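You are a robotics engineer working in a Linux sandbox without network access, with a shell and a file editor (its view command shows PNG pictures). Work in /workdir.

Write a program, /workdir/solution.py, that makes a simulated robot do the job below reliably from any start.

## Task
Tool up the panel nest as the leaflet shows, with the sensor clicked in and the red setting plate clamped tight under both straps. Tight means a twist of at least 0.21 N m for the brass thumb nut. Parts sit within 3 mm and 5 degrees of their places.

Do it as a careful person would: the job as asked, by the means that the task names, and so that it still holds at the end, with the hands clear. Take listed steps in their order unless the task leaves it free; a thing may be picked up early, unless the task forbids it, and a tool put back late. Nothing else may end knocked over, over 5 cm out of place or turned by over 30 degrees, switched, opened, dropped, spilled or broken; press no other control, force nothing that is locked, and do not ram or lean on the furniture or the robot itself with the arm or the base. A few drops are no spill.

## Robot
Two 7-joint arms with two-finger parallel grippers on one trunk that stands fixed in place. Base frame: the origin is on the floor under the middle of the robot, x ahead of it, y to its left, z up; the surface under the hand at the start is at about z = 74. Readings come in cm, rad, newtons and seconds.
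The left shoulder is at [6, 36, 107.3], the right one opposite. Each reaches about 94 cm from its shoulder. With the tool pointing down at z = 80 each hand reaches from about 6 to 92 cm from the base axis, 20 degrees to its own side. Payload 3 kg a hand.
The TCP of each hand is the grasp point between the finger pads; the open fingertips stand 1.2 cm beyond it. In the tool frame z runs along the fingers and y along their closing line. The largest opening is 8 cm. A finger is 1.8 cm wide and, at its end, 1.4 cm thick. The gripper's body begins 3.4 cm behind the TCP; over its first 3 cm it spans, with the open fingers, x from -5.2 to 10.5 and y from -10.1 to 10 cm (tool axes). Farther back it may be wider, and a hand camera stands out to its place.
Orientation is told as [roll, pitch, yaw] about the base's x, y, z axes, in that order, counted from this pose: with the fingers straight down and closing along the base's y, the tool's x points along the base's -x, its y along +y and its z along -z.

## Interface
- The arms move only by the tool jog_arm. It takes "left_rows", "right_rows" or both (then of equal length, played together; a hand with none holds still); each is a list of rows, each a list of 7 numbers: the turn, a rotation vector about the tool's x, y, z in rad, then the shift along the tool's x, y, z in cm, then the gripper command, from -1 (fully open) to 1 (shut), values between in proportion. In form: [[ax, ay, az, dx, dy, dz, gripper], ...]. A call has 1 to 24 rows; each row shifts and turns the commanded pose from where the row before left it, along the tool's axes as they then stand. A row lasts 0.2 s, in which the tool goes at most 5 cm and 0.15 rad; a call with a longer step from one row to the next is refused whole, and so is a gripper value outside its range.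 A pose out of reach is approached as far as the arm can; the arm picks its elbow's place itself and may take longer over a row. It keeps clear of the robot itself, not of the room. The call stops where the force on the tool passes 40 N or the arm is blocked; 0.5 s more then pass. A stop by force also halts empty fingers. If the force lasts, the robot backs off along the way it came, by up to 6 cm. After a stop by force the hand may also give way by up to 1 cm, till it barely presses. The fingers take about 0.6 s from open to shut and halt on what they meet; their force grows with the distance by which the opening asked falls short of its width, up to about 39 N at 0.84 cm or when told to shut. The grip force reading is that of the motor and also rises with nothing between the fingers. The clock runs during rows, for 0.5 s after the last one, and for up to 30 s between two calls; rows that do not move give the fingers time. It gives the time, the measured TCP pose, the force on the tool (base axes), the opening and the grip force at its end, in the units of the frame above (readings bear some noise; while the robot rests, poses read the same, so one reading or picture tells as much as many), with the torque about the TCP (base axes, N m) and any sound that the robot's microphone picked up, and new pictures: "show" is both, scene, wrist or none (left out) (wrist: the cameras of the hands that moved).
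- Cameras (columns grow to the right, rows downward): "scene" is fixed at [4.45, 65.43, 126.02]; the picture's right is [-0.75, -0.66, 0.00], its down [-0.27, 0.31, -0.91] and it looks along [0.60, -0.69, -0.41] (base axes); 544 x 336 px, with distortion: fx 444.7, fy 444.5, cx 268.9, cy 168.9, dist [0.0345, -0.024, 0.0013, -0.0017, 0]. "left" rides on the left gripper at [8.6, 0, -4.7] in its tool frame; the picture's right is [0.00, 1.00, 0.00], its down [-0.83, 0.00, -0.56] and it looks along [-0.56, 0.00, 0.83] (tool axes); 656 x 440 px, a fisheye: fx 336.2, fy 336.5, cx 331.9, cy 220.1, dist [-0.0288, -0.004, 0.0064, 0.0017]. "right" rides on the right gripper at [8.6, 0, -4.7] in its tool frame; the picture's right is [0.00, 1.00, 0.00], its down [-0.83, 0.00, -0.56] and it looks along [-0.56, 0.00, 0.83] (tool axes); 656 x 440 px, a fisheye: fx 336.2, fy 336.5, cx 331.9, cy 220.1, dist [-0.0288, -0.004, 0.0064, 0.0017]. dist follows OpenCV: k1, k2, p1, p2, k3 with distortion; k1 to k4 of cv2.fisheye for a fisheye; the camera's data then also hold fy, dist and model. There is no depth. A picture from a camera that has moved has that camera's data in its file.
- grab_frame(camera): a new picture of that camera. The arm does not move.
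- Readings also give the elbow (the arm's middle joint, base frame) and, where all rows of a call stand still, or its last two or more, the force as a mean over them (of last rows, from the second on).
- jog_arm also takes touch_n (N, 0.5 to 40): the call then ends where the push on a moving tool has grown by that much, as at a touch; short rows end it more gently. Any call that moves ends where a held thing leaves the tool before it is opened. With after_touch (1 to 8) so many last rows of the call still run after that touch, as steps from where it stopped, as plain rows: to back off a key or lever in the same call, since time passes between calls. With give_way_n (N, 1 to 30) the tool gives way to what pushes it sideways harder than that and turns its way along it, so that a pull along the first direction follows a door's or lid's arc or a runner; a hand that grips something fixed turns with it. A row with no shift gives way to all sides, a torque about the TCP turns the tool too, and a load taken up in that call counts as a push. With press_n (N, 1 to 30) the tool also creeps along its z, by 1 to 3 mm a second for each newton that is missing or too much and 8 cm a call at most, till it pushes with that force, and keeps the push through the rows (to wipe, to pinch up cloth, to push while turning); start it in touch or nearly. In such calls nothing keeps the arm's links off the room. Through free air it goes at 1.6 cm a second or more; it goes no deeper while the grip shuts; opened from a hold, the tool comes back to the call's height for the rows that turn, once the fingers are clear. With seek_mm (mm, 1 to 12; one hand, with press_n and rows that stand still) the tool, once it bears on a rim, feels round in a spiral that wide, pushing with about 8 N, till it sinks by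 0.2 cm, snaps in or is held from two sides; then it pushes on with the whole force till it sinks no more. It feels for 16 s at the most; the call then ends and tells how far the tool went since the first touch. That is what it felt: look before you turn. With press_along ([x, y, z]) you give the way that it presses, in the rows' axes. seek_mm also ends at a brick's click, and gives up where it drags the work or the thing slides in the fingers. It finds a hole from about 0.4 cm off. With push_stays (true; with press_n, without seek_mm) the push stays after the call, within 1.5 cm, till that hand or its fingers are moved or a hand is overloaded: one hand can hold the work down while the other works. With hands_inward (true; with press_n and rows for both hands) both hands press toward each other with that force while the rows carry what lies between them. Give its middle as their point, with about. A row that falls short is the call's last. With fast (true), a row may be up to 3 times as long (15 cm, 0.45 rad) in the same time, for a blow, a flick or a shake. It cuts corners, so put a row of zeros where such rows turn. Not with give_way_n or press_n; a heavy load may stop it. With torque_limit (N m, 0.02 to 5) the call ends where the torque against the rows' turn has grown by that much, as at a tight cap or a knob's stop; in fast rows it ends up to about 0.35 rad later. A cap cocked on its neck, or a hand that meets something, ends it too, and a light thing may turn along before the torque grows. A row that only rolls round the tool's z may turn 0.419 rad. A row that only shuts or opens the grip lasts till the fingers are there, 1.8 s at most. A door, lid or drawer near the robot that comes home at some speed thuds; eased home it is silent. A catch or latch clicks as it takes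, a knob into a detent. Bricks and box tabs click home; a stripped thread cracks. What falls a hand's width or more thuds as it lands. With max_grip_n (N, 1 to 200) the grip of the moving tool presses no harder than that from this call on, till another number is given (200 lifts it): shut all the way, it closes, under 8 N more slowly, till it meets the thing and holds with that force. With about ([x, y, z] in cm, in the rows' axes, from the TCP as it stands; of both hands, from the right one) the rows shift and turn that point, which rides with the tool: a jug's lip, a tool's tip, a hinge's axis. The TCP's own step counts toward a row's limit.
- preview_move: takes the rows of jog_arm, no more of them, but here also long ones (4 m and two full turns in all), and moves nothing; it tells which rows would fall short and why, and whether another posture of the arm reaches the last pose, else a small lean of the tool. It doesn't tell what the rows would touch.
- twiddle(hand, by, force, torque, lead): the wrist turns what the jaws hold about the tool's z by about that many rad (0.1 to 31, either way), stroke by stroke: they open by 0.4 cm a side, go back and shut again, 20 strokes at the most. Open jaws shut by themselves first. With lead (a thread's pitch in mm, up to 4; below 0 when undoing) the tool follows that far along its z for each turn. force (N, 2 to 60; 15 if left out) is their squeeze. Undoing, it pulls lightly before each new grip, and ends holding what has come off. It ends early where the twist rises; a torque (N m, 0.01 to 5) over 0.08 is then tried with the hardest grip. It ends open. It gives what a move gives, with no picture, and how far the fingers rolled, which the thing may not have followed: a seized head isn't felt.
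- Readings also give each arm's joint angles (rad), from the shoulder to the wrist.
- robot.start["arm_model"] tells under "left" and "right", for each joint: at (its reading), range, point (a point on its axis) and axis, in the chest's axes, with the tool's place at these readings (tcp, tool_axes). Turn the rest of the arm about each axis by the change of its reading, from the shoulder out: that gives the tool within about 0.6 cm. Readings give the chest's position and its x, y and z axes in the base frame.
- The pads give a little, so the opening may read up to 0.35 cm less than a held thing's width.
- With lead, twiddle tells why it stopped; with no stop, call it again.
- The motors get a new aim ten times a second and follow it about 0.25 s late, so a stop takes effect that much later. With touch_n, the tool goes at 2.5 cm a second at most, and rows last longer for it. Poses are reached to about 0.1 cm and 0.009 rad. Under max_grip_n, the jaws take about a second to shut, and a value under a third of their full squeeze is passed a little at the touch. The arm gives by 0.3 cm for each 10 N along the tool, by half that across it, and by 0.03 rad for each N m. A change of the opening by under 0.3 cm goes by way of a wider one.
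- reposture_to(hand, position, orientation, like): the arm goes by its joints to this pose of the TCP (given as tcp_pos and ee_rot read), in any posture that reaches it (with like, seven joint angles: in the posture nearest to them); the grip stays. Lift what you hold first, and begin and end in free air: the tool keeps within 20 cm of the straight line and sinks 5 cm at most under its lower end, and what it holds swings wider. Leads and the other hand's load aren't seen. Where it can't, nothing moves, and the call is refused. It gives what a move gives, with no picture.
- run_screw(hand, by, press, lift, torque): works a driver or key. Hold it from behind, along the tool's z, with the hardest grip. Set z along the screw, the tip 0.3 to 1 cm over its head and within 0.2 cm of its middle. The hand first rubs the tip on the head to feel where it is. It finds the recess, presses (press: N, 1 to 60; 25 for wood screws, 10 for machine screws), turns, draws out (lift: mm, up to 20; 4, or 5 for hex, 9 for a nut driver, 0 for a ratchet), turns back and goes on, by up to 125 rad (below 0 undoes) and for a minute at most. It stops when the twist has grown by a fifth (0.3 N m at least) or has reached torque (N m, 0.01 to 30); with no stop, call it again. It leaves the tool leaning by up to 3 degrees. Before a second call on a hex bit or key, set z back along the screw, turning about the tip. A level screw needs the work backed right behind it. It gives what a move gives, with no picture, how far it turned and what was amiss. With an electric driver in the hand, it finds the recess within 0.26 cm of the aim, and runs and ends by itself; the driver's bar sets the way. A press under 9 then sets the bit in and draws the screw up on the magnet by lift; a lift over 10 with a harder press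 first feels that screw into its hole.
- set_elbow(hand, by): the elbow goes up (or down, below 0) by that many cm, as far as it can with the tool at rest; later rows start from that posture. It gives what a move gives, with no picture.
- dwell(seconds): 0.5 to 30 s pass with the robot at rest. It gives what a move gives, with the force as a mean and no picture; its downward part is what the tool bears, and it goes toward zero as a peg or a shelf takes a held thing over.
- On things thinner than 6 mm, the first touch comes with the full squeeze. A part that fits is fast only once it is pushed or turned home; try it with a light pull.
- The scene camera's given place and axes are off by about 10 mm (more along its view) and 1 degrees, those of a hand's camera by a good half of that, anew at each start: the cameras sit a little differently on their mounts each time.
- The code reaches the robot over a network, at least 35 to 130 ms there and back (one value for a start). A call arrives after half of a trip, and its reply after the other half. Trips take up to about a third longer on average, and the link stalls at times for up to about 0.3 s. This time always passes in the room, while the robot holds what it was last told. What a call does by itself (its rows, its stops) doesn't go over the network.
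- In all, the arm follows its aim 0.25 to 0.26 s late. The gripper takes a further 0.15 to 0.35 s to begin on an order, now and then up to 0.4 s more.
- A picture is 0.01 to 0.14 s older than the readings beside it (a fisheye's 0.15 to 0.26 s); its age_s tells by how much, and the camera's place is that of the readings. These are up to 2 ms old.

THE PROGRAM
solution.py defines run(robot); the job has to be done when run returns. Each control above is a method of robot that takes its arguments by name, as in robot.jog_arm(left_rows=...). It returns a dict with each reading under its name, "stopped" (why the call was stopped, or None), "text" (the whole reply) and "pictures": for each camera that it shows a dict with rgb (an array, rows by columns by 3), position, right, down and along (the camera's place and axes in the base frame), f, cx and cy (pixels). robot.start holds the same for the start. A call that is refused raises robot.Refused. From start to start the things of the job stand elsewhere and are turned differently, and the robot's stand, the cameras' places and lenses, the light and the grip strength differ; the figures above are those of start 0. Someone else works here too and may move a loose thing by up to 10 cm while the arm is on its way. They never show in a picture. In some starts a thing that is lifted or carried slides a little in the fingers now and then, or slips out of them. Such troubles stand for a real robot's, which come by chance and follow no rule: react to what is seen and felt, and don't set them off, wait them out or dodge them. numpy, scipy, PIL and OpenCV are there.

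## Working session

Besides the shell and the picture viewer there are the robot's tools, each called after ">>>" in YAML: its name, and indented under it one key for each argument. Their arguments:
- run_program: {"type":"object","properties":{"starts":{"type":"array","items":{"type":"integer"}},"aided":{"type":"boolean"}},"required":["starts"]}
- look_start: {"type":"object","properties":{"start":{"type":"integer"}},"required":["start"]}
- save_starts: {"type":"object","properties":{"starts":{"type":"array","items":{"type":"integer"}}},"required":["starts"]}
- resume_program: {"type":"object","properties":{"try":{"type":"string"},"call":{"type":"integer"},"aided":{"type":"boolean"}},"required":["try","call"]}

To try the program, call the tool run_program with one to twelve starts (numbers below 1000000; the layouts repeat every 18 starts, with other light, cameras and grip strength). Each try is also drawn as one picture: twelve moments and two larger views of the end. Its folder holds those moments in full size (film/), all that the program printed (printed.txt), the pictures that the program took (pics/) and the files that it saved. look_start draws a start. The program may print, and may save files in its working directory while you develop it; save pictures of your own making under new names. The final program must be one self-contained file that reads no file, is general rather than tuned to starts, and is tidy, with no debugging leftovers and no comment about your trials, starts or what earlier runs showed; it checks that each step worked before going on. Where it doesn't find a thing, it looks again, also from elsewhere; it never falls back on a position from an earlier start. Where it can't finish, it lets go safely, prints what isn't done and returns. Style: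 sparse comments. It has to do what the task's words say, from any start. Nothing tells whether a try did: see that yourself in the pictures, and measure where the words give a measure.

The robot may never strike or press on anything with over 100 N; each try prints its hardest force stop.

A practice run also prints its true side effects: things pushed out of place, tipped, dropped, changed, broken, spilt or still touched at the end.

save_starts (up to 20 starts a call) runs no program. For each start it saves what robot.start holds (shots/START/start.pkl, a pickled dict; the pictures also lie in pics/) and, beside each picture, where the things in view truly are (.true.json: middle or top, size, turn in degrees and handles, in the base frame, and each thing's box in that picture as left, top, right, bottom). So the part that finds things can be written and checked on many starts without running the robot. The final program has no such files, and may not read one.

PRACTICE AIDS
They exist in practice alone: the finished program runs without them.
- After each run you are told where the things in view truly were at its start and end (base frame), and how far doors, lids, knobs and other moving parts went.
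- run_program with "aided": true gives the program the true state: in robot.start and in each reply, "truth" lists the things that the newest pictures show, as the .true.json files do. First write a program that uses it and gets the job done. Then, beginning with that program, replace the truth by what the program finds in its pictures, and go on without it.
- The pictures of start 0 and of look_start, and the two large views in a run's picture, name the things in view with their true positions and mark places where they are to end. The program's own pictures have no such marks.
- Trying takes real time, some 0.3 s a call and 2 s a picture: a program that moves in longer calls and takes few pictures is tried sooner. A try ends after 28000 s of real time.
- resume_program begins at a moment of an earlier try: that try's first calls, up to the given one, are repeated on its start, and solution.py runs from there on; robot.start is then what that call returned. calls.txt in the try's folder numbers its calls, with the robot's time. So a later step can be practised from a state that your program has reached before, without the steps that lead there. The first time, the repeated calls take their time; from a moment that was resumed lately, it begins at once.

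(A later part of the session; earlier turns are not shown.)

```bash
cd /workdir && cat src/f_arm.py src/g_grip.py src/h_crew.py
```

```text
# ---------------------------------------------------------------- the arms

HAND = Kind("hand", "pale", [
    Solid([(a * x, b * y, z) for x, y, z in ((2.0, 10.2, -3.4), (2.2, 10.4, -10), (3.1, 3.2, -7.5), (3.2, 3.2, -11.5))
           for a, b in product((1, -1), repeat=2)]),
    box((-5.2, -2.9), (-1.55, 1.55), (-8, -4.4)),
    Solid([(x, y, z) for x, z in ((7.4, -6.1), (9.3, -4.7), (11, -7), (9.2, -8.5), (3, -9.5)) for y in (-1.4, 1.4)]),
    rod(4.6, -22, -11.5), box((-3, 3), (0, 9), (-17, -11.5))], spacing=0.4)


@lru_cache(200)
def jaws(opening):
    return Kind("jaws", "dark", fingers(opening))


def tool_pose(p, yaw=0.0, pitch=0.0):
    return pose(turn(Z * yaw) @ turn(Y * pitch) @ DOWN, p)


def viewpoint(target, distance, yaw, pitch, sight):
    """The hand's pose from which its camera has the target at `sight` in the picture."""
    T = tool_pose((0, 0, 0), yaw, pitch)
    return shifted(T, target - apply(T @ CAMERA_MOUNT, unit([*sight, 1]) * distance))


def lean_of(T):
    return swing(-Z, T[:3, 2])


def yaw_of(T):
    return heading(turn(-lean_of(T)) @ T[:3, :3] @ DOWN)


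def way(A, B, step, laps=0, eased=False):
    """Poses from A on to B; with laps = 1 the hand turns the long way round."""
    spin = wrap(yaw_of(B) - yaw_of(A))
    spin -= laps * np.copysign(2 * PI, spin)
    lean, yaw, sway, shift = lean_of(A), yaw_of(A), lean_of(B) - lean_of(A), B[:3, 3] - A[:3, 3]
    length = max(norm(shift) / step, (abs(spin) + norm(sway)) / 0.145)
    steps = [0.4, *np.ones(int(max(0, length - 0.45))), 0.6, 0.3, 0.15] if eased else np.ones(int(length) + 1)
    return [pose(turn(lean + f * sway) @ turn(Z * (yaw + f * spin)) @ DOWN, A[:3, 3] + f * shift)
            for f in np.cumsum(steps) / sum(steps)]


class Arm:
    def __init__(self, robot, side):
        self.robot, self.side = robot, side
        self.outward = 1 if side == "left" else -1
        model = robot.start["arm_model"][side]
        chest = pose(np.array(robot.start["chest axes"], float).T, robot.start["chest position"])
        self.zero, self.limits = np.array(model["at"]), np.array(model["range"])
        self.pivots, self.axes = apply(chest, model["point"]), unit(np.array(model["axis"]) @ chest[:3, :3].T)
        self.zero_tool = chest @ pose(np.array(model["tool_axes"], float).T, model["tcp"])
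        self.rest = tool_pose((42, 50 * self.outward, 102), 0, 0.2)
        self.mount, self.grip = CAMERA_MOUNT, -1.0
        self.held = None  # the part in the fingers, posed in the tool's frame
        self.partner, self.heard = None, ""
        self.read(robot.start)

    def read(self, reply):
        def get(name):
            return np.array(reply[f"{self.side}_{name}"], float)
        self.T = pose(Rotation.from_euler("xyz", get("ee_rot")).as_matrix() @ DOWN, get("tcp_pos"))
        self.force, self.moment, self.joints = get("force"), get("moment"), get("joint angles")
        self.opening = float(get("opening"))

    @property
    def load(self):
        return Thing(self.held.kind, self.T @ self.held.T)

    @property
    def resting(self):
        return norm((self.T - self.rest)[:3, 3]) < 3

    def chain(self, joints):
        """The tool's pose, and each joint's pivot and axis."""
        R, p, pivots, axes = np.eye(3), np.zeros(3), [], []
        for pivot, axis, change in zip(self.pivots, self.axes, joints - self.zero):
            pivots.append(R @ pivot + p)
            axes.append(R @ axis)
            R = R @ turn(axis * change)
            p = pivots[-1] - R @ pivot
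        return pose(R, p) @ self.zero_tool, np.array(pivots), np.array(axes)

    def follow(self, joints, poses):
        """The joint angles with which the arm passes through the poses, or None where it cannot."""
        passed = []
        for T in poses:
            for _ in range(10):
                now, pivots, axes = self.chain(joints)
                miss = np.r_[(T[:3, 3] - now[:3, 3]) / 40, cv2.Rodrigues(T[:3, :3] @ now[:3, :3].T)[0].ravel()]
                if norm(miss) < 0.01:
                    break
                J = np.hstack([cross(axes, now[:3, 3] - pivots) / 40, axes]).T
                joints = joints + J.T @ np.linalg.solve(J @ J.T + 0.002 * np.eye(6), miss)
            else:
                return None
            passed.append(joints)
        return np.array(passed)

    def slack(self, joints):
        """How far the joints stay from their stops, and the elbow from being stretched."""
        return min((joints - self.limits[:, 0]).min(), (self.limits[:, 1] - joints).min(), joints[..., 3].min() - 0.55)

    def posture(self, T):
        """The joint angles for a pose, coming from the arm's first posture, or None."""
        unspun = pose(turn(lean_of(T)) @ DOWN, T[:3, 3])
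        passed = self.follow(self.zero, way(self.zero_tool, unspun, 5)[::-3][::-1])
        if passed is None:
            return None
        joints, middle = passed[-1].copy(), self.limits[6].mean()
        joints[6] = middle + wrap(joints[6] + yaw_of(T) * np.sign(self.axes[6, 2]) - middle)
        return joints if self.slack(joints) > 0.12 else None

    def bulk(self, joints):
        """Middles of balls of about 6 cm radius: seven that fill the links, four that fill the hand."""
        T, pivots, _ = self.chain(joints)
        return np.vstack([np.linspace(pivots[3], pivots[4], 5),
                          apply(T, [(0, 0, -23), (0, 0, -17), (0, -7, -7), (0, 7, -7), (0, 0, -4), (7, 0, -8)])])

    def order(self, control, **arguments):
        try:
            reply = getattr(self.robot, control)(**arguments)
        except self.robot.Refused as refusal:
            raise Trouble(f"refused: {refusal}") from None
        self.read(reply)
        self.partner.read(reply)
        self.heard += str(reply.get("heard", ""))
        for arm in (self, self.partner):
            if arm.held and arm.opening < 0.3:
                part, arm.held = arm.load, None
                raise Lost(f"the {part.kind.name} slipped out of the fingers", part.middle)
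        return reply

    def jog(self, rows, **options):
        rows = [[*map(float, row), self.grip] for row in rows]
        reply = self.order("jog_arm", **{self.side + "_rows": rows}, **options)
        if reply["stopped"] and not options.keys() & {"touch_n", "press_n", "torque_limit"}:
            raise Trouble(reply["stopped"])
        return reply

    def wait(self, rows=2, **options):
        return self.jog(np.zeros((rows, 6)), **options)

    def move(self, T, step=4.8, laps=0, **options):
        """Goes straight to the pose; tells whether a touch ended the move before that."""
        poses = [self.T] + way(self.T, T, step, laps, eased=step > 2)
        rows = [np.r_[turn_of(D), D[:3, 3]] for D in (inv(a) @ b for a, b in zip(poses, poses[1:]))]
        for first in range(0, len(rows), 24):
            if self.jog(rows[first:first + 24], **options)["stopped"]:
                return True
        if norm(self.T[:3, 3] - T[:3, 3]) > 1.5 or norm(turn_of(inv(self.T) @ T)) > 0.1:
            raise Trouble(f"the {self.side} arm fell short of its aim")
        return False

    def settle(self, T):
        for _ in range(3):
            if norm(self.T[:3, 3] - T[:3, 3]) > 0.12 or norm(turn_of(inv(self.T) @ T)) > 0.015:
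                if self.move(T, 0.4, touch_n=5):
                    raise Trouble(f"the {self.side} hand touched something")

    def press(self, force, **options):
        """Pushes straight down."""
        return self.wait(5, press_n=force, press_along=(-self.T[2, :3]).tolist(), **options)

    def set_opening(self, opening):
        self.grip = float(np.clip(1 - opening / 4, -1, 1))
        for _ in range(3):
            before = self.opening
            self.wait(3)
            if abs(self.opening - opening) < 0.15 or abs(self.opening - before) < 0.03:
                break

    def look(self):
        return View(self, self.wait(1, show="wrist")["pictures"][self.side])


# ---------------------------------------------------------------- ways to hold a part

def all_round(z, width, cost=0.0):
    return [((0, 0, z), across, width, cost) for across in circle(1, 0, n=24)[:12]]


# the point between the pads, the closing direction, the width there, and how unwelcome the grip is
GRIPS = {
    SENSOR: all_round(0.5, 1.6) + all_round(-0.5, 1.0),
    SHOE: all_round(0.6, 1.7) + all_round(-0.55, 0.8),
    LOCATOR: [((-0.3, -0.3, 1), unit(X - Y), 4.2, 0.2), ((-0.3, 0.6, 1), X, 3.0, 0), ((0.6, -0.3, 1), Y, 3.0, 0),
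              ((0.6, -1.25, 1), X, 1.2, 0), ((-1.25, 0.6, 1), Y, 1.2, 0), ((0.6, 0.6, 1), Z, 2.0, 0.1)],
    PLATE: all_round(2.4, 2.5),
    RISER: all_round(1.5, 2.0),
    STRAP: [((x, 0, 0.5), Y, 2.0, 0.2 * abs(x - 1.4)) for x in (-0.4, 0.5, 1.4, 2.5, 3.6)]
    + [((1.6, 0, 0.5), X, 6.0, 0.6)],
    NUT: all_round(1.2, 2.8),
}
PAD, PAD_SIZE, TIP_GAP = 0.34, 0.87, 0.18  # the pads' middle along the tool, their half size, room at their tips
OPENINGS = (1.2, 0.0), (0.6, 0.4)  # how much wider than a part the fingers open, and how unwelcome that is


@dataclass
class Grasp:
    T: np.ndarray  # the tool in the part's frame
    width: float
    opening: float
    skew: float = 0.0  # the angle by which the closing fingers right the part
    rough: bool = False

    def on(self, T):
        """The hand's pose for taking a part that has the pose T."""
        return T @ self.T @ turned(pose(), self.skew * X, 0.7 * Z)


def pinches(thing):
    """Grips across a part from any side, whatever its shape: only good for moving it out of a tight spot."""
    for across in circle(1, 0, n=36)[:18] @ thing.T[:3, :3]:
        reach = (thing.kind.corners - thing.kind.middle) @ across
        if np.ptp(reach) < 6.8:
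            yield thing.kind.middle + across * (reach.min() + reach.max()) / 2, across, round(np.ptp(reach), 1), 0.0


def grasps(thing, ground=None, rough=False):
    """(cost, grasp) for each way to take the part: from above where it lies on a ground, else by its top."""
    up = Z if ground is None else thing.T[2, :3]
    spin = turn(Z * np.arctan2(up[1], up[0])) if thing.kind.round and not rough else np.eye(3)
    for (at, across, width, cost), side in product(pinches(thing) if rough else GRIPS[thing.kind], (1, -1)):
        y = side * spin @ across
        if abs(y @ up) > 0.42:
            continue
        for pitch in np.arange(1 if ground is None else 32) * PI / 16:
            z = turn(y * pitch) @ (-Z if abs(y[2]) < 0.5 else X)
            axes, lean = np.c_[cross(y, z), y, z], angle(z, -up)
            if lean > 1.05:
                continue
            free = at if rough else pad_above(np.array(at, float), axes, width, np.sign(at[2]) * Z, TIP_GAP)
            slope = np.arctan2(y @ up, -z @ up)
            for raised, skew in product((0, 0.3) if ground is None else (0, 0.5, 1.0, 1.4, 1.9),
                                        (0, slope / 2, slope) if abs(slope) > 0.15 else (0,)):
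                floor = 0 if ground is None else ground + 0.1 - thing.T[2, 3]
                pad = pad_above(free, axes @ turn(skew * X), width, up, floor + TIP_GAP + raised)
                off_middle = abs((pad - at) @ axes).max()
                if off_middle < 0.9 and not (raised and np.allclose(pad, free)):
                    awkward = cost + 0.5 * lean + 0.3 * (abs(np.sin(2 * pitch)) + off_middle + raised) + 4 * abs(skew)
                    for more, dearer in OPENINGS:
                        opening = width + more + abs(skew)
                        yield awkward + dearer, Grasp(pose(axes, pad - PAD * z), width, opening, skew, rough)


def pad_above(pad, axes, width, normal, height):
    """The pads' middle, moved in their own plane until the fingertips stay above a plane."""
    share = normal @ axes
    depth = abs(share) @ (PAD_SIZE, width / 2 + 2, PAD_SIZE)
    flat = normal - share[1] * axes[:, 1]
    return pad + max(0, height + depth - normal @ pad) * flat / max(0.25, flat @ flat)


def alike_poses(kind, T):
    """The poses that are as good as T for such a part."""
    count = 24 if kind.round else 2 if kind is PLATE else 1
    return [T @ pose(turn(Z * 2 * PI * n / count)) for n in range(count)]


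def upward(T):
    """The steepest way up along which the fingers keep their distance from what is between them."""
    return unit(Z - T[2, 1] * T[:3, 1])


def cheapest(options, surcharge):
    """Of (cost, item) pairs, the one whose cost with the item's surcharge is about the least."""
    best = np.inf, None
    for cost, item in sorted(options, key=lambda option: option[0]):
        if cost > best[0] - 0.15:
            break
        best = min(best, (cost + surcharge(item), item), key=lambda option: option[0])
    return best


# ---------------------------------------------------------------- moving and looking about the bench

class Crew:
    """Both arms, with what they have seen of the bench."""

    def __init__(self, robot):
        self.arms = left, right = Arm(robot, "left"), Arm(robot, "right")
        left.partner, right.partner = right, left
        self.bench = None

    def arms_for(self, point):
        """Both arms; first the one on the point's side, or near the middle the one that is at work."""
        return sorted(self.arms, key=lambda arm: 30 * arm.resting - arm.outward * point[1])

    def strain(self, arm, T, opening, room=0.0):
        """How awkward it is to bring the hand down to that pose; infinite where it cannot be done."""
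        tips, gap = apply(T, jaws(round(opening, 1)).skin), self.bench.gap
        if gap(tips, horizon=0.2 + room) < 0.06 + room:
            return np.inf
        body = gap(apply(T, HAND.skin), horizon=1.3 + room) - room
        if body < 0.3:
            return np.inf
        passing = gap(tips + np.outer((0.5, 1.4, 2.5), upward(T))[:, None], horizon=0.6)
        joints = arm.posture(T) if passing > 0.06 + min(room, 0) else None
        if joints is None or gap(arm.bulk(joints)[:7], horizon=7) < 6.5:
            return np.inf
        return ramp(passing, 0.5, 0.05) + 0.5 * ramp(body, 1.2, 0.3) + 0.6 * ramp(arm.slack(joints), 0.4, 0.12)

    def passable(self, arm, corners, laps):
        """Whether the arm can go through these poses, clear of everything."""
        points = [HAND.skin, jaws(round(arm.opening, 1)).skin]
        points = np.vstack(points + ([apply(arm.held.T, arm.held.kind.skin)] if arm.held else []))
        beside = arm.partner.bulk(arm.partner.joints)
        joints = arm.joints
        apart = min(13, norm(arm.bulk(joints)[:, None] - beside).min() - 0.5)
        for A, B in zip([arm.T] + corners, corners):
            across, spin = norm((B - A)[:2, 3]), norm(turn_of(inv(A) @ B))
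            clearance = 0.05 if across < 0.5 and spin < 0.05 else 1.0
            floor = self.bench.level + (4.0 if across > 5 else 0.0)
            for T in way(A, B, 1.6, laps * (spin > 0.05)):
                swept = apply(T, points)
                if swept[:, 2].min() < floor or self.bench.gap(swept, horizon=1.1) < clearance:
                    return False
            passed = arm.follow(joints, way(A, B, 4.8, laps * (spin > 0.05)))
            if passed is None or arm.slack(passed) < min(0.05, arm.slack(arm.joints) - 0.02):
                return False
            for joints in passed:
                bulk = arm.bulk(joints)
                if norm(bulk[:, None] - beside).min() < apart or self.bench.gap(bulk[:7], horizon=7) < 6:
                    return False
        return True

    def travel(self, arm, T):
        """Goes to the pose: straight if the way is free, else up, across and down."""
        routes = [[T]]
        for height in self.bench.level + np.array([7, 9, 11, 14, 19, 28]):
            routes.append([shifted(P, Z * max(0, height - P[2, 3])) for P in (arm.T, T)] + [T])
        for (A, B, _), yaw in product(routes[4:], (0, -PI / 2, PI / 2)):
            routes.append([A, tool_pose((46, arm.outward * 22, self.bench.level + 24), yaw), B, T])
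        for route, laps in product(routes, (0, 1)):
            corners = [B for A, B in zip([arm.T] + route, route) if not np.allclose(A, B)]
            if self.passable(arm, corners, laps):
                for corner in corners:
                    arm.move(corner, laps=laps * (norm(turn_of(inv(arm.T) @ corner)) > 0.05))
                return
        raise Trouble(f"no free way for the {arm.side} arm")

    def park(self, arm):
        if not arm.resting:
            self.travel(arm, arm.rest)
            posture = arm.posture(arm.rest)
            if abs(arm.joints - posture).max() > 0.5:
                with suppress(Trouble):
                    arm.order("reposture_to", hand=arm.side, position=arm.rest[:3, 3].tolist(), like=posture.tolist(),
                              orientation=Rotation.from_matrix(arm.rest[:3, :3] @ DOWN).as_euler("xyz").tolist())

    def look(self, arm):
        view = arm.look()
        view.fixtures = self.bench.fixtures
        return view

    def survey(self, offset):
        """Finds the nest and the leaflet, sets the cameras true by the nest's holes, and lists the parts."""
        views = []
        for arm in self.arms:
            arm.move(pose(arm.T, (*arm.T[:2, 3], arm.rest[2, 3])))
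            arm.move(arm.rest)
        for arm in self.arms:
            for x, y in ((66, 46), (66, 14), (42, 14)):
                arm.move(pose(arm.rest, offset + (x, y * arm.outward, arm.rest[2, 3])))
                views.append(arm.look())
            arm.move(arm.rest)
            views.append(arm.look())
        matches = [match_holes(find_rings(view, np.array([62, 0, 76.0]), 30, 0.1)) for view in views]
        if not any(matches):
            raise Trouble("the nest was not found")
        self.set_true(views, max(filter(None, matches), key=lambda match: len(match[0]))[2])
        for arm in self.arms:
            for distance, yaw, pitch, sight in ((20, 1.4, -0.6, (0, 0)), (18, 0, -0.3, (0.3, 0)),
                                                (15, -0.6, 0, (0, 0)), (19, -1.4, -0.6, (0, 0)),
                                                (19, -2.6, 0.1, (-0.2, -0.2))):
                T = viewpoint(self.bench.nest[:3, 3], distance, yaw * arm.outward, pitch, sight)
                if self.strain(arm, T, arm.opening, 1.2) < np.inf:
                    with suppress(Trouble):
                        self.travel(arm, T)
                        views.append(arm.look())
            self.park(arm)
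        self.set_true(views, self.bench.nest)
        self.bench.update(views, apply(self.bench.nest, (3, 0, 0)), (36, 63))

    def set_true(self, views, nest):
        self.bench = Bench(calibrate(views, self.arms, nest))
        self.bench.find_leaflet(views[:8])

    def close_views(self, arm, point, distance, earlier):
        """Two more pictures of a place, from new sides."""
        self.park(arm.partner)
        around = point + circle(0.8, -0.5, n=5)
        screens = [thing for thing in self.bench.things() if norm(thing.middle - point) > 1.2]
        views = list(earlier)

        def drawback(T):
            eye = apply(T, CAMERA_MOUNT[:3, 3])
            hidden = sum((thing.entry(eye, around - eye) < 0.98).mean() for thing in in_line(screens, eye, point, 1))
            alike = sum(ramp(angle(eye - point, view.eye - point), 0.7, 0.2) for view in views)
            return 1.5 * hidden + 2 * alike + self.strain(arm, T, arm.opening, 1.2)

        for sight in ((0.45, -0.3), (-0.45, -0.05)):
            _, T = cheapest([(0.25 * abs(spin) + abs(pitch) + 0.1 * more,
                              viewpoint(point, distance + more, yaw_of(arm.T) + spin, pitch, sight))
                             for spin, pitch, more in product(np.arange(-3, 3.1, 0.5), (0, -0.35, 0.3), (0, 7))],
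                            drawback)
            if T is None:
                raise Trouble(f"the {arm.side} hand cannot look there")
            self.travel(arm, T)
            views.append(self.look(arm))
        return views

    def views_of(self, point, distance=16, earlier=()):
        first, second = self.arms_for(point)
        try:
            return self.close_views(first, point, distance, earlier)
        except Trouble:
            return self.close_views(second, point, distance, earlier)

    def inspect(self, point, span=8, distance=16, earlier=()):
        """Looks closely at a place and brings the parts there up to date."""
        views = self.views_of(point, distance, earlier)
        self.bench.update(views, point, (span, span))
        return views
```

```bash
cd /workdir && cat src/i_hands.py src/j_job.py
```

```text
# ---------------------------------------------------------------- handling the parts

# how far above its seat a part can first touch something
MOUTH = {SENSOR: 1.0, SHOE: 1.1, LOCATOR: 1.0, PLATE: 0.8, RISER: 4.6, STRAP: 2.5, NUT: 0.7}

SPARE = 0.1  # room kept in hand when a later step is planned
STAND_OFF = pose(p=-15 * Z)  # from where a hand comes to take a part from the other one

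# ways to put a part back on the bench: its side that goes down, the tilt from which it still settles so, the cost
LANDINGS = {
    SENSOR: [(-Z, 0.0, 0.0), (Z, 0.3, 1.0)],
    SHOE: [(-Z, 0.0, 0.0), (Z, 0.3, 1.0)],
    LOCATOR: [(unit([0.17, 0.17, -0.97]), 0.38, 0.0), (X, 0.5, 1.5), (Y, 0.5, 1.5)],
    PLATE: [(-Z, 0.0, 0.0)],
    RISER: [(-Z, 0.4, 0.0), (Z, 0.4, 0.0)],
    STRAP: [(-Z, 0.5, 0.0)],
    NUT: [(-Z, 0.25, 0.0)],
}


class Hands(Crew):
    """Plans and carries out the single handling steps."""

    def __init__(self, robot):
        super().__init__(robot)
        self.dice, self.setbacks = np.random.default_rng(0), 0

    def effort(self, arm, T):
        """A small cost for turning the hand; after setbacks also chance, so that other ways get their turn."""
        return 0.04 * abs(wrap(yaw_of(T) - yaw_of(arm.T))) + 0.25 * max(0, self.setbacks - 1) * self.dice.random()

    def taking(self, arm, thing, sequel, rough=False):
        """The best grasp on a loose part, given the cost of what is to follow: (cost, grasp)."""
        def surcharge(grasp):
            strain = self.strain(arm, grasp.on(thing.T), grasp.opening)
            if np.isinf(strain):
                return strain
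            shape = (grasp.T[2] if thing.kind.round else grasp.T).round(2).tobytes()
            if shape not in known:
                known[shape] = sequel(arm, thing.kind, grasp, SPARE)[0]
            return strain + known[shape]

        known = {}
        return cheapest([(cost + self.effort(arm, thing.T @ grasp.T), grasp)
                         for cost, grasp in grasps(thing, self.bench.ground(thing.middle), rough)], surcharge)

    def seating(self, arm, kind, grasp, room):
        """The best way to seat a part held like that: (cost, (its pose there, place, opening to let go))."""
        options = []
        for place, (more, dearer) in product(self.bench.wanted, OPENINGS):
            for T in alike_poses(kind, place.T):
                lean = norm(lean_of(T @ grasp.T))
                if lean < 1.0:
                    cost = 0.5 * lean + dearer + self.effort(arm, T @ grasp.T)
                    options.append((cost, (T, place, grasp.width + more)))
        return cheapest(options, lambda seat: self.strain(arm, shifted(seat[0] @ grasp.T, 0.1 * Z), seat[2], room))

    def laying(self, arm, kind, grasp, room):
        """The best pose in which to put a part held like that on a free spot: (cost, (pose, opening to let go))."""
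        spot, options = self.bench.free_spot(arm.outward, kind.radius), []
        for down, tolerance, cost in LANDINGS[kind] + [(grasp.T[:3, 2], 0.0, 3.0)]:
            towards = swing(down, grasp.T[:3, 2])
            for tilt, yaw in product({0, tolerance / 2, tolerance}, np.arange(12) * PI / 6):
                R = turn(Z * yaw) @ turn(swing(turn(unit(towards) * tilt) @ down, -Z))
                T = kind.resting(R, spot, self.bench.level + 0.1)
                lean = norm(lean_of(T @ grasp.T))
                if lean < 1.1:
                    options.append((cost + tilt + 0.5 * lean + self.effort(arm, T @ grasp.T), (T, grasp.width + 1.6)))
        return cheapest(options, lambda landing: self.strain(arm, landing[0] @ grasp.T, landing[1], room))

    def passing(self, giver, kind, grasp, room):
        """The best way to pass a part held like that to the other hand: (cost, (its pose, the other's grasp))."""
        def surcharge(option):
            T, second = option
            return self.strain(giver, T @ grasp.T, grasp.width, 1.0 + room) + max(
                self.strain(giver.partner, T @ second.T @ D, second.opening, 1.0 + room) for D in (pose(), STAND_OFF))

        in_the_way = Thing(jaws(grasp.width), grasp.T), Thing(jaws(grasp.width + 1.2), grasp.T), Thing(HAND, grasp.T)
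        options = []
        for cost, second in grasps(Thing(kind, pose())):
            points = apply(second.T, np.vstack([jaws(second.width).skin, jaws(second.opening).skin, HAND.skin]))
            gaps = [thing.gap(points) for thing in in_the_way]
            if second.opening < second.width + 1 or second.T[2, 3] < 1.2 or min(*gaps, gaps[2] - 0.4) < 0.1 + room:
                continue
            cost += 0 if kind.round else min(3, self.seating(giver.partner, kind, second, SPARE)[0])
            R = turn(swing(second.T[:3, 2] - grasp.T[:3, 2], giver.outward * Y))
            for roll, height in product(np.arange(12) * PI / 6, (10, 13)):
                T = pose(turn(Y * roll) @ R, (42, 0, self.bench.level + height))
                lean = max(norm(lean_of(T @ grasp.T)), norm(lean_of(T @ second.T)))
                if lean < 1.7:
                    options.append((cost + 0.3 * (lean + ramp(gaps[2], 1.5, 0.6) + (height > 10)), (T, second)))
        return cheapest(options, surcharge)

    def pick(self, arm, thing, grasp, views):
        self.park(arm.partner)
        T = grasp.on(thing.T)
        rise = upward(T)
        clear = apply(thing.T, thing.kind.corners)[:, 2].max() - apply(T, jaws(1.0).corners)[:, 2].min()
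        self.travel(arm, shifted(T, (clear + 2.2) * rise))
        arm.set_opening(grasp.opening)
        arm.move(shifted(T, (clear + 0.7) * rise), 1.0)
        view, others = self.look(arm), self.bench.things([thing])
        fit = refine(thing, views + [view], others, (0.15, 0.12), LEVEL_MOVES[:2 if thing.kind.round else 3])
        check = refine(fit, [view], others, (0.15, 0.1, 0.07), LEVEL_MOVES)
        if check.score < FAINT or norm(check.middle - fit.middle) > 0.35:
            raise Lost(f"the {thing.kind.name} is no longer where it was", thing.middle)
        T = grasp.on(fit.T)
        arm.settle(shifted(T, (clear + 0.2) * rise))
        self.close_on(arm, thing.kind, T, grasp)
        self.bench.loose.remove(thing)
        arm.move(shifted(arm.T, 4 * Z), 1.0)
        self.see_held(arm)

    def close_on(self, arm, kind, T, grasp):
        """Goes the last bit to the part, feeling for obstacles, and shuts the fingers on it."""
        nearly = shifted(T, 0.4 * unit((arm.T - T)[:3, 3]))
        if (arm.move(nearly, 0.25, touch_n=5) or arm.move(T, 0.1, touch_n=4)) and norm((arm.T - T)[:3, 3]) > 0.3:
            raise Trouble(f"the fingers met something on their way to the {kind.name}")
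        arm.set_opening(0)
        if not (0.5 if grasp.rough else grasp.width - 0.4) < arm.opening < grasp.width + 0.2 + 2 * abs(grasp.skew):
            raise Trouble(f"the fingers did not get hold of the {kind.name}")
        miss = inv(arm.T) @ T
        arm.held = Thing(kind, pose(turn(Y * turn_of(miss)), miss[:3, 3] * (1, 0, 1)) @ inv(grasp.T))

    def see_held(self, arm, more_views=()):
        """Looks how the part sits in the fingers; tells whether it has slid or turned by much."""
        views, load = [self.look(arm), *more_views], arm.load
        others = self.bench.things() + [Thing(jaws(round(arm.opening + 0.1, 1)), arm.T)] * len(more_views)
        y = arm.T[:3, 1]
        down = -upward(arm.T) if abs(y[2]) < 0.9 else arm.T[:3, 2]
        freedoms = [np.r_[down, 0, 0, 0], np.r_[cross(y, load.middle - apply(arm.T, 0.7 * Z)), y],
                    np.r_[cross(y, down), 0, 0, 0]] + [np.r_[0, 0, 0, load.T[:3, 2]]] * (load.kind in (LOCATOR, PLATE))
        fit = Thing(load.kind, load.T, agreement(load, views, others))
        starts = [(1, 0, 0), (2, 0, 0), (4, 0, 0), *product((2, 4), (0, 0.4), (0, -0.25, 0.25, -0.5, 0.5))]
        for count, slide, pitch in starts:
            if fit.score < 0.8 - 0.2 * bool(slide or pitch):
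                guess = Thing(load.kind, shifted(turned(load.T, pitch * y, load.middle), slide * down))
                guess = refine(guess, views, others, (0.3, 0.2, 0.15, 0.1, 0.07), freedoms[:count])
                if guess.score > max(FAINT, fit.score + 0.05 * count):
                    fit = guess
        arm.held = Thing(load.kind, inv(arm.T) @ fit.T, fit.score)
        return norm(fit.middle - load.middle) + 8 * fit.twist_from(load.T) > 0.3

    def planned(self, plan, arm):
        """What the plan makes of the part as it now sits in the fingers."""
        grasp = Grasp(inv(arm.held.T), round(arm.opening + 0.1, 1), arm.opening)
        for room in (0, -SPARE):
            _, choice = plan(arm, arm.held.kind, grasp, room)
            if choice is not None:
                return choice
        raise Trouble(f"the {arm.held.kind.name} sits badly in the fingers")

    def bring(self, arm, plan, height):
        """Carries the part to that height over its planned pose, with a new plan whenever it shifts on the way."""
        for _ in range(4):
            choice = self.planned(plan, arm)
            self.travel(arm, shifted(choice[0], height * Z) @ inv(arm.held.T))
            if not self.see_held(arm):
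                return choice
        raise Trouble(f"the {arm.held.kind.name} keeps shifting in the fingers")

    def let_go(self, arm, opening, away):
        arm.held = None
        arm.set_opening(opening)
        arm.move(shifted(arm.T, away), 1.0)

    def put_down(self, arm):
        goal, opening = self.bring(arm, self.laying, 4.5)
        T = goal @ inv(arm.held.T)
        if not arm.move(shifted(T, 0.8 * Z), 0.3, touch_n=4):
            arm.move(shifted(T, -0.3 * Z), 0.08, touch_n=2)
        self.bench.loose.append(arm.load)
        self.let_go(arm, opening, 4 * upward(arm.T))

    def hand_over(self, giver):
        taker, kind = giver.partner, giver.held.kind
        meeting, grasp = self.bring(giver, self.passing, 0)
        self.travel(taker, meeting @ grasp.T @ STAND_OFF)
        try:
            taker.set_opening(grasp.opening)
            taker.move(giver.load.T @ grasp.T @ pose(p=-3.5 * Z), 2.5)
            self.see_held(giver, [self.look(taker)])
            taker.settle(giver.load.T @ grasp.T @ pose(p=-2.1 * Z))
            self.close_on(taker, kind, giver.load.T @ grasp.T, grasp)
            self.let_go(giver, giver.opening + 1.2, -6 * giver.T[:3, 2])
        finally:
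            if not taker.held:
                taker.set_opening(grasp.opening)
            taker.move(meeting @ grasp.T @ STAND_OFF, 2.5)
        self.park(giver)
        self.see_held(taker)

    def seat(self, arm):
        """Puts the held part into one of the wanted places, lets go and looks whether it is there."""
        kind = arm.held.kind

        def above(height):
            return shifted(goal, height * Z) @ inv(arm.held.T)

        def short():
            return arm.load.T[2, 3] - goal[2, 3]

        for _ in range(3):
            goal, place, opening = self.bring(arm, self.seating, MOUTH[kind] + 1.4)
            arm.settle(above(MOUTH[kind] + 0.5))
            arm.heard = ""
            if not arm.move(above(MOUTH[kind] - 0.4), 0.1, touch_n=3):
                arm.move(above(-0.25), 0.12, touch_n=4)
            if short() > 0.15:
                arm.press(8, seek_mm=4)
            if short() < max(0.3, MOUTH[kind] - 0.6):
                break
            arm.move(shifted(arm.T, (MOUTH[kind] + 1.4 - short()) * Z), 1.0)
        else:
            raise Trouble(f"the {kind.name} did not go in")
        if kind is SENSOR and "snap" not in arm.heard:
            arm.press(16)
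        self.let_go(arm, opening, 4 * Z)
        self.bench.check_place(place, [self.look(arm)])
        if place in self.bench.wanted:
            self.inspect(place.middle)
        if place in self.bench.wanted:
            raise Lost(f"the {kind.name} was not seen in its place", place.middle)


# ---------------------------------------------------------------- the job

NUT_START, NUT_SEAT, LEAD = 3.9, 3.1, 1.25  # a nut's height on the first thread and on the strap; the pitch in mm
NUT_GRIP, NUT_OPENING = 1.7 * Z, 4.2
SNUG, PROOF, HARD = 0.08, 0.25, 0.38  # twists in N m: a nut meets its strap, is surely tight, is turned no further


class Job(Hands):
    def __init__(self, robot):
        super().__init__(robot)
        self.to_search, self.tight, self.clicked = [], [], False

    def places(self, kind):
        def at(x, y, z=0.0, quarters=0):
            return Thing(kind, self.bench.nest @ pose(turn(Z * quarters * PI / 2), (x, y, z)))

        corners = (1, 1), (-1, 1), (-1, -1), (1, -1)
        return {SENSOR: [at(0, 0)],
                SHOE: [at(2.0 * a, 3.4 * b) for a, b in corners],
                LOCATOR: [at(4.525 * a, 6.025 * b, 0, n) for n, (a, b) in enumerate(corners)],
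                PLATE: [at(0, 0, 1.2)],
                RISER: [at(0, side * STUD_AT) for side in (1, -1)],
                STRAP: [at(0, side * STUD_AT, 2.1, -side) for side in (1, -1)],
                NUT: [at(0, side * STUD_AT, NUT_START) for side in (1, -1)]}[kind]

    def plan_search(self, where=None):
        """Lists where to look for a missing part: round where it was lost, then all over the bench."""
        places = apply(self.bench.nest, list(product((-27, -13, 1, 15), np.arange(-56, 57, 16), (-1,))))
        places += self.dice.uniform(-3, 3, 3) * (1, 1, 0)
        centre = self.bench.nest[:3, 3] if where is None else np.r_[where[:2], self.bench.ground(where) + 1]
        self.to_search = [(place, 16, 20) for place in sorted(places, key=lambda place: norm(place - centre))]
        if where is not None:
            self.to_search[:0] = (centre, 12, 16), (centre, 25, 25)

    def loose(self, kind):
        return [thing for thing in self.bench.loose if thing.kind is kind]

    def placed(self, kind):
        return [thing for thing in self.bench.placed if thing.kind is kind]

    def unfilled(self, kind):
        return [place for place in self.places(kind) if not any(map(place.same_as, self.bench.placed))]

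    def advance(self, kind):
        """Brings one part of that kind into its place, or at least nearer to that."""
        for arm in self.arms:
            if arm.held:
                return self.seat(arm) if arm.held.kind is kind else self.put_down(arm)
        while self.to_search and len(self.loose(kind)) < len(self.bench.wanted):
            with suppress(Trouble):
                self.inspect(*self.to_search.pop(0))
        if not self.bench.wanted:
            return
        if not self.loose(kind):
            self.plan_search()
            raise Trouble(f"no loose {kind.name} was found")
        middle = min((thing.middle for thing in self.loose(kind)),
                     key=lambda p: norm(p - self.bench.nest[:3, 3]) + 30 * (self.setbacks > 2) * self.dice.random())
        views, thing = [], None
        while len(views) < 4 and not (thing and thing.score > SURE):
            views = self.inspect(middle, earlier=views)
            thing = min((thing for thing in self.loose(kind) if norm(thing.middle - middle) < 3.5),
                        key=lambda thing: norm(thing.middle - middle), default=None)
        if not thing:
            raise Lost(f"the {kind.name} is no longer where it was", middle)
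        self.handle(thing, views)

    def handle(self, thing, views):
        best = np.inf, None, None, None
        for (extra, sequel), (rank, arm) in product(((0, self.seating), (1.2, self.passing), (2, self.laying)),
                                                    enumerate(self.arms_for(thing.middle))):
            if extra + 0.8 * rank + 0.5 < best[0]:
                cost, grasp = self.taking(arm, thing, sequel)
                best = min(best, (extra + cost, arm, grasp, sequel), key=lambda plan: plan[0])
        _, arm, grasp, sequel = best
        if grasp is None:
            return self.make_room(thing, views)
        self.pick(arm, thing, grasp, views)
        if sequel == self.laying:
            return self.put_down(arm)
        if sequel == self.passing:
            self.hand_over(arm)
            arm = arm.partner
        self.seat(arm)

    def make_room(self, thing, views):
        """Moves a part that the fingers cannot get at properly, or else a neighbour of it, to a free spot."""
        near = [other for other in self.bench.loose if other.gap(thing.middle[None], 6) < 5]
        near.sort(key=lambda other: norm(other.middle - thing.middle))
        for other, rough, arm in product(near, (False, True), self.arms_for(thing.middle)):
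            _, grasp = self.taking(arm, other, self.laying, rough)
            if grasp:
                self.pick(arm, other, grasp, views)
                return self.put_down(arm)
        raise Trouble(f"the fingers cannot get at the {thing.kind.name}")

    def recover(self, trouble):
        """Gets both hands clear, and puts back on the bench what they hold."""
        if isinstance(trouble, Lost):
            self.plan_search(trouble.where)
        for arm in self.arms:
            with suppress(Trouble):
                if not arm.held and arm.grip == 1:
                    arm.set_opening(arm.opening + 1.0)
                if arm.T[2, 3] < self.bench.level + 10:
                    arm.move(shifted(arm.T, 5 * (Z if arm.held else upward(arm.T))), 1.0)
        for arm in self.arms:
            if arm.held:
                with suppress(Trouble):
                    self.park(arm.partner)
                    self.put_down(arm)

    def persist(self, step, tries):
        """Repeats a step until it tells that it is done, with a fresh start after each setback."""
        for _ in range(tries):
            try:
                done = step()
                self.setbacks = 0
                if done:
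                    return
            except Trouble as trouble:
                print("Setback:", trouble)
                self.setbacks += 1
                if self.bench:
                    self.recover(trouble)
        raise Defeat

    def find_bench(self):
        self.survey(min(self.setbacks, 2) * self.dice.uniform((-3, -3, -2), (2, 3, 0)))
        return True

    def fill(self, kind):
        self.bench.wanted = self.unfilled(kind)
        self.bench.due = [kind for kind in KINDS if self.unfilled(kind)]
        self.plan_search()
        if self.bench.wanted:
            self.persist(lambda: self.advance(kind) or not self.bench.wanted, 12 + 5 * len(self.bench.wanted))

    def review(self, *kinds):
        """Looks whether the parts of these kinds are still in their places; a strap that has turned is set straight."""
        views, fine = self.views_of(apply(self.bench.nest, 2 * Z), 19), True
        for place in [thing for thing in self.bench.placed if thing.kind in kinds]:
            if not self.bench.at_place(place, views).fills(place):
                fit = self.bench.at_place(place, self.views_of(place.middle, 14))
                if not fit.fills(place):
                    fine = False
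                    if place.kind is STRAP and fit.score > LIKELY and fit.twist_from(place.T) < 0.6:
                        self.straighten(place)
                    else:
                        self.bench.placed.remove(place)
        return fine

    def build(self, *kinds):
        for kind in kinds:
            self.fill(kind)
            if kind is SENSOR:
                self.persist(self.click_sensor, 3)
        return self.review(*kinds)

    def reach_down(self, point, opening, yaws=np.arange(12) * PI / 6):
        """Brings a hand, pointing straight down, over the point; gives it with its pose at the point."""
        for arm in self.arms_for(point):
            poses = [tool_pose(point, yaw) for yaw in yaws]
            _, T = cheapest([(self.effort(arm, T), T) for T in poses],
                            lambda T: self.strain(arm, shifted(T, 0.15 * Z), opening))
            if T is not None:
                self.park(arm.partner)
                self.travel(arm, shifted(T, 3.5 * Z))
                arm.set_opening(opening)
                arm.settle(shifted(T, 2 * Z))
                return arm, T
        raise Trouble("no hand can get there")

    def click_sensor(self):
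        self.clicked = self.clicked or any("snap" in arm.heard for arm in self.arms)
        if not self.clicked:
            arm, T = self.reach_down(apply(self.bench.nest, 2.2 * Z), 0.0)
            arm.move(shifted(T, -0.2 * Z), 0.12, touch_n=4)
            arm.press(18)
            self.clicked = "snap" in arm.heard or abs(arm.T[2, 3] - T[2, 3]) < 0.1
            self.let_go(arm, 0.0, 4 * Z)
            arm.set_opening(4)
        return self.clicked

    def straighten(self, strap):
        """Pinches the strap's nose between fingers that stand in line with its place."""
        arm, T = self.reach_down(apply(strap.T, (3.4, 0, 1.5)), 6.5, heading(strap.T) + np.array([0, PI]))
        if not arm.move(T, 0.15, touch_n=4):
            arm.set_opening(0)
            arm.settle(T)
        self.let_go(arm, 4.0, 4 * Z)
        self.tight.clear()

    def over_nut(self, nut):
        arm, T = self.reach_down(apply(nut.T, NUT_GRIP), NUT_OPENING)
        if arm.move(T, 0.25, touch_n=5):
            raise Trouble("the fingers met something beside the thumb nut")
        return arm

    def twiddle(self, arm, nut, by, force, torque):
        """Turns the nut on; tells whether the twist rose to the torque."""
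        arm.settle(tool_pose(apply(nut.T, NUT_GRIP), yaw_of(arm.T)))
        reply = arm.order("twiddle", hand=arm.side, by=by, force=force, torque=torque, lead=LEAD)
        return "twist" in str(reply["stopped"])

    def run_down(self, nut):
        """Turns a nut until it is felt and seen to bear on its strap."""
        arm = self.over_nut(nut)
        for _ in range(9):
            snug = self.twiddle(arm, nut, 15.5, 15, SNUG)
            self.bench.placed.remove(nut)
            expected = Thing(NUT, pose(nut.T, (*nut.T[:2, 3], arm.T[2, 3] - NUT_GRIP[2])))
            nut = refine(expected, [self.look(arm)], self.bench.things(), freedoms=[np.r_[Z, 0, 0, 0]])
            if nut.score < FAINT:
                raise Lost("the thumb nut is not on its stud", nut.middle)
            self.bench.placed.append(nut)
            if snug and self.is_down(nut):
                return self.let_go(arm, NUT_OPENING, 4 * Z)
        raise Trouble("the thumb nut did not run down")

    def is_down(self, nut):
        return nut.T[2, 3] - self.bench.nest[2, 3] < NUT_SEAT + 0.15

    def tighten(self, nut):
        """Turns the nut hard, then tries whether it stands a twist beyond the one asked for."""
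        arm = self.over_nut(nut)
        for _ in range(6):
            self.twiddle(arm, nut, 1.2, 60, HARD)
            if self.twiddle(arm, nut, 0.7, 60, PROOF):
                self.tight.append(nut)
                return self.let_go(arm, NUT_OPENING, 4 * Z)
        raise Trouble("the thumb nut did not come tight")

    def clamp(self):
        self.fill(NUT)
        for nut in self.placed(NUT):
            if not self.is_down(nut):
                self.run_down(nut)
        for nut in self.placed(NUT):
            if nut not in self.tight:
                self.tighten(nut)
        return self.review(PLATE, STRAP)

    def undone(self):
        if not self.bench:
            return ["the nest was not found"]
        return [f"{len(self.unfilled(kind))} x {kind.name} not in place" for kind in KINDS if self.unfilled(kind)] \
            + ["the sensor is not clicked in"] * (not self.clicked) + ["a thumb nut is not tight"] * (len(self.tight) < 2)

    def leave(self):
        """Sets down whatever is still held and takes both hands away."""
        for arm in self.arms:
            with suppress(Trouble):
                if arm.held:
                    arm.move(shifted(arm.T, (self.bench.level - arm.load.lowest) * Z), 0.2, touch_n=3)
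                    self.let_go(arm, arm.opening + 1.2, 6 * Z)
        for arm in self.arms * 2:
            with suppress(Trouble):
                self.park(arm)

    def run(self):
        with suppress(Defeat):
            self.persist(self.find_bench, 4)
            for kinds in ((SENSOR, SHOE, LOCATOR), (PLATE, RISER), (STRAP,)):
                self.persist(lambda: self.build(*kinds), 4)
            self.persist(self.clamp, 6)
        if self.bench:
            self.leave()
        print("Not done: " + "; ".join(self.undone()) if self.undone() else "The nest is tooled up and clamped.")


def run(robot):
    Job(robot).run()
```

```bash
cd /workdir && cat dev/build.sh dev/z_debug.py dev/chaos.py dev/ed.py dev/lg dev/pp.py; ls dev runs
```

```text
#!/bin/sh
cd /workdir
if [ "$1" = final ]; then cat src/*.py > solution.py; else cat src/*.py dev/z_debug.py $1 > solution.py; fi
python -c "import solution" && wc -l solution.py; rm -rf __pycache__


# ---- development only
import pickle as _pk, time as _tm, builtins as _bi, traceback as _tb
np.set_printoptions(precision=2, suppress=True, linewidth=200)
_LOG = []
def _log(*a):
    _LOG.append(' '.join(str(x) for x in a))
def print(*a):
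    _log('##', *a); _bi.print(_REC.n if _REC else '', *[str(x)[:110] for x in a])
_REC = None
class _Rec:
    def __init__(s, robot): s.r, s.start, s.Refused, s.calls, s.n = robot, robot.start, robot.Refused, [], 0
    def __getattr__(s, name):
        def f(**kw):
            s.n += 1
            try: rep = getattr(s.r, name)(**kw)
            except s.Refused as e:
                s.calls.append((name, kw, str(e))); _log(s.n, name, 'REFUSED', e); raise
            s.calls.append((name, kw, _strip(rep)))
            side = kw.get('hand') or ('left' if 'left_rows' in kw else 'right')
            rows = kw.get(side + '_rows')
            opts = {k: (np.round(v, 2).tolist() if isinstance(v, (list, float)) else v) for k, v in kw.items() if not k.endswith('_rows') and k not in ('hand', 'press_along')}
            extra = [l for l in rep['text'].split('\n') if not l.startswith(('left_', 'right_', 'time_s', 'chest', 'truth')) and 'pics/' not in l and 'joints allow' not in l and l.strip()]
            g = lambda k: np.array(rep.get(f'{side}_{k}', 0))
            _log(s.n, '%.0fs' % rep.get('time_s', 0), side[0].upper(), name if name != 'jog_arm' else '%dr' % len(rows), opts or '', g('tcp_pos'), g('ee_rot'), 'F', g('force').round(0), 'Mz', g('moment').ravel()[-1], 'o', g('opening'), '|'.join(extra)[:700])
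            return rep
        return f
def _strip(rep):
    rep = dict(rep); rep['pictures'] = {k: {a: b for a, b in p.items() if a != 'rgb'} for k, p in (rep.get('pictures') or {}).items()}
    return rep
def _brief(x):
    if isinstance(x, Thing): return f'{x.kind.name}{x.middle} t{np.degrees(x.tilt):.0f} s{x.score:.2f}'
    if isinstance(x, Arm): return x.side
    if isinstance(x, Kind): return x.name
    if isinstance(x, Grasp): return f'G(p{x.T[:3,3]} y{x.T[:3,1]} z{x.T[:3,2]} w{x.width} o{x.opening:.1f})'
    if isinstance(x, View): return 'v'
    if isinstance(x, np.ndarray): return str(x[:3, 3] if x.shape == (4, 4) else x)
    if isinstance(x, (list, tuple)): return '(' + ','.join(map(_brief, x[:4])) + ')'
    if isinstance(x, float): return '%.2f' % x
    return 'f' if callable(x) else str(x)
def _trace(cls, name):
    f = getattr(cls, name)
    def g(self, *a, **k):
        _log('>', name, *map(_brief, a)); t = _tm.process_time()
        before = a[0].held if name == 'see_held' else None
        r = f(self, *a, **k); t = _tm.process_time() - t
        if before:
            h = a[0].held; _log('  held moved', h.middle - before.middle, np.degrees(turn_of(h.T @ inv(before.T))).round(1), 'mid', h.middle, 'score %.2f' % h.score)
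        elif r is not None or t > 5: _log('<', name, _brief(r), '%.0fs' % t)
        return r
    setattr(cls, name, g)
for _n in 'survey inspect search taking pick see_held seat let_go hand_over put_down tighten review recover run_down straighten click_sensor make_room'.split():
    if hasattr(Job, _n): _trace(Job, _n)
_run = run
def run(robot):
    global _REC
    _REC = _Rec(robot)
    try: _run(_REC)
    except Exception:
        _log(_tb.format_exc()); raise
    finally:
        if not getattr(robot, 'is_replay', False) is True:
            open('log.txt', 'w').write('\n'.join(_LOG) + '\n')
            _pk.dump((_strip(robot.start), _REC.calls), open('rec.pkl', 'wb'))

# development only: drops parts on purpose to exercise the recovery
_jog, _drops = Arm.jog, {}
def _chaos_jog(self, rows, **options):
    global _dice
    if '_dice' not in globals(): _dice = np.random.default_rng(int(self.robot.start['pictures']['left']['rgb'].sum()))
    if self.held and not self.partner.held and not options and len(rows) >= 4 and np.abs(rows).max() > 0.3 \
            and _drops.get(self.held.kind, 0) < 1 + (self.held.kind in (SHOE, RISER)) and _dice.random() < 0.013 * len(rows):
        _drops[self.held.kind] = _drops.get(self.held.kind, 0) + 1
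        k = _dice.integers(len(rows)); g = 1 - (self.opening + 0.8) / 4; print('CHAOS', self.held.kind.name)
        self.robot.jog_arm(**{self.side + '_rows': [[*map(float, r), 1.0 if i < k else g] for i, r in enumerate(rows)]})
        self.robot.jog_arm(**{self.side + '_rows': [[0.0] * 6 + [g]] * 3})
        rows = np.zeros((8, 6))
    return _jog(self, rows, **options)
Arm.jog = _chaos_jog
_seat, _turned = Job.let_go, []
def _crooked(self, arm, opening, away):
    if arm.held and arm.held.kind is STRAP and not _turned and arm.load.T[2, 3] > 77.5:
        _turned.append(1)
    elif _turned == [1] and self.placed(NUT) and self.tight and not arm.held:
        _turned.append(2); _seat(self, arm, opening, away); print('CHAOS strap')
        s = [t for t in self.placed(STRAP) if norm(t.middle - self.tight[0].middle) > 5][0]
        return self.straighten(Thing(STRAP, s.T @ pose(turn(Z * 0.16))))
    return _seat(self, arm, opening, away)
Job.let_go = _crooked
def ed(name, *pairs):
    import glob
    p = glob.glob(f'/workdir/src/{name}*.py')[0] if '/' not in name else name
    s = open(p).read()
    for a, b in zip(pairs[::2], pairs[1::2]):
        assert s.count(a) == 1, (s.count(a), a)
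        s = s.replace(a, b)
    open(p, 'w').write(s)
#!/bin/sh
# lg RUNDIR FROM TO
awk -v a=$2 -v b=$3 '/^[0-9]/{n=$1} n>=a&&n<=b' /workdir/runs/$1/log.txt | sed -E "s/(left|right) joints allow[^]]*\]\|?//; s/ \((left|right) hand\)//; s/stops so far[^|]*\|?//; s/it sank and bears again, or is held from two sid.*/SANK/; s/; the commanded pose is now.*//; s/the force on the tool changed by as much as was asked.*/TOUCH/; s/; the commanded pose now.*//; s/\{'show': 'wrist'\}/LOOK/; s/\[ +/[/g; s/ +/ /g; s/\. / /g; s/\.\]/]/g; s/-0([] ])/0\1/g; s/the (left|right) tool went since the first touch/went/"
import sys; sys.path.insert(0,'/workdir/dev')
from rp import *
# pp.py [crop] run:a-b,c ...
args=sys.argv[1:]; crop=args[0]=='crop'; args=args[crop:]
ims=[]
for a in args:
    r,cs=a.split(':'); calls=record(r)[1]
    for c in cs.split(','):
        lo,hi=(c.split('-')*2)[:2]
        for n in range(int(lo),min(int(hi),len(calls))+1):
            for p in (calls[n-1][2]['pictures'].values() if isinstance(calls[n-1][2],dict) else ()):
                im=cv2.imread(p['file'])
                im=cv2.resize(im[230:440,210:455],None,fx=1.3,fy=1.3,interpolation=cv2.INTER_CUBIC) if crop else cv2.resize(im,None,fx=.75,fy=.75,interpolation=cv2.INTER_AREA)
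                ims.append(cv2.putText(im,f'{r[9:]}:{n}',(5,15),0,.5,(0,255,255)))
k=min(len(ims),4 if crop else 3)
while len(ims)%k: ims.append(ims[0]*0)
cv2.imwrite('/workdir/pics/a.png',np.vstack([np.hstack(ims[i:i+k]) for i in range(0,len(ims),k)]))
dev:
base0.py
bench0.pkl
bench13.pkl
bench16.pkl
bench4.pkl
bench8.pkl
build.sh
cal0.py
chaos.py
dims.py
e1.py
e2.py
e3.py
e4.py
e5.py
ed.py
fits.pkl
lg
load.py
loose0.pkl
loose11.pkl
loose13.pkl
loose14.pkl
loose15.pkl
loose16.pkl
loose4.pkl
loose8.pkl
meas.py
mont.py
mv.py
nut.py
pp.py
prof.py
rp.py
sm.py
t1.py
t2.py
t3.py
t4.py
t5.py
t6.py
t7.py
tmp_arm.py
tr.py
x1.py
x2.py
x3.py
z_debug.py

runs:
002_start15
003_start0
004_start0
005_start0
006_start0
006_start1
006_start2
007_start0
007_start11
007_start13
007_start14
007_start15
007_start16
007_start4
007_start8
008_start0
008_start1
008_start2
008_start3
009_start0
009_start11
009_start13
009_start15
009_start16
009_start4
010_start4
011_start1
011_start10
011_start12
011_start14
011_start16
011_start17
011_start3
011_start5
011_start6
011_start7
011_start8
011_start9
012_start16
012_start20
012_start29
012_start31
012_start5
012_start6
012_start7
012_start8
```

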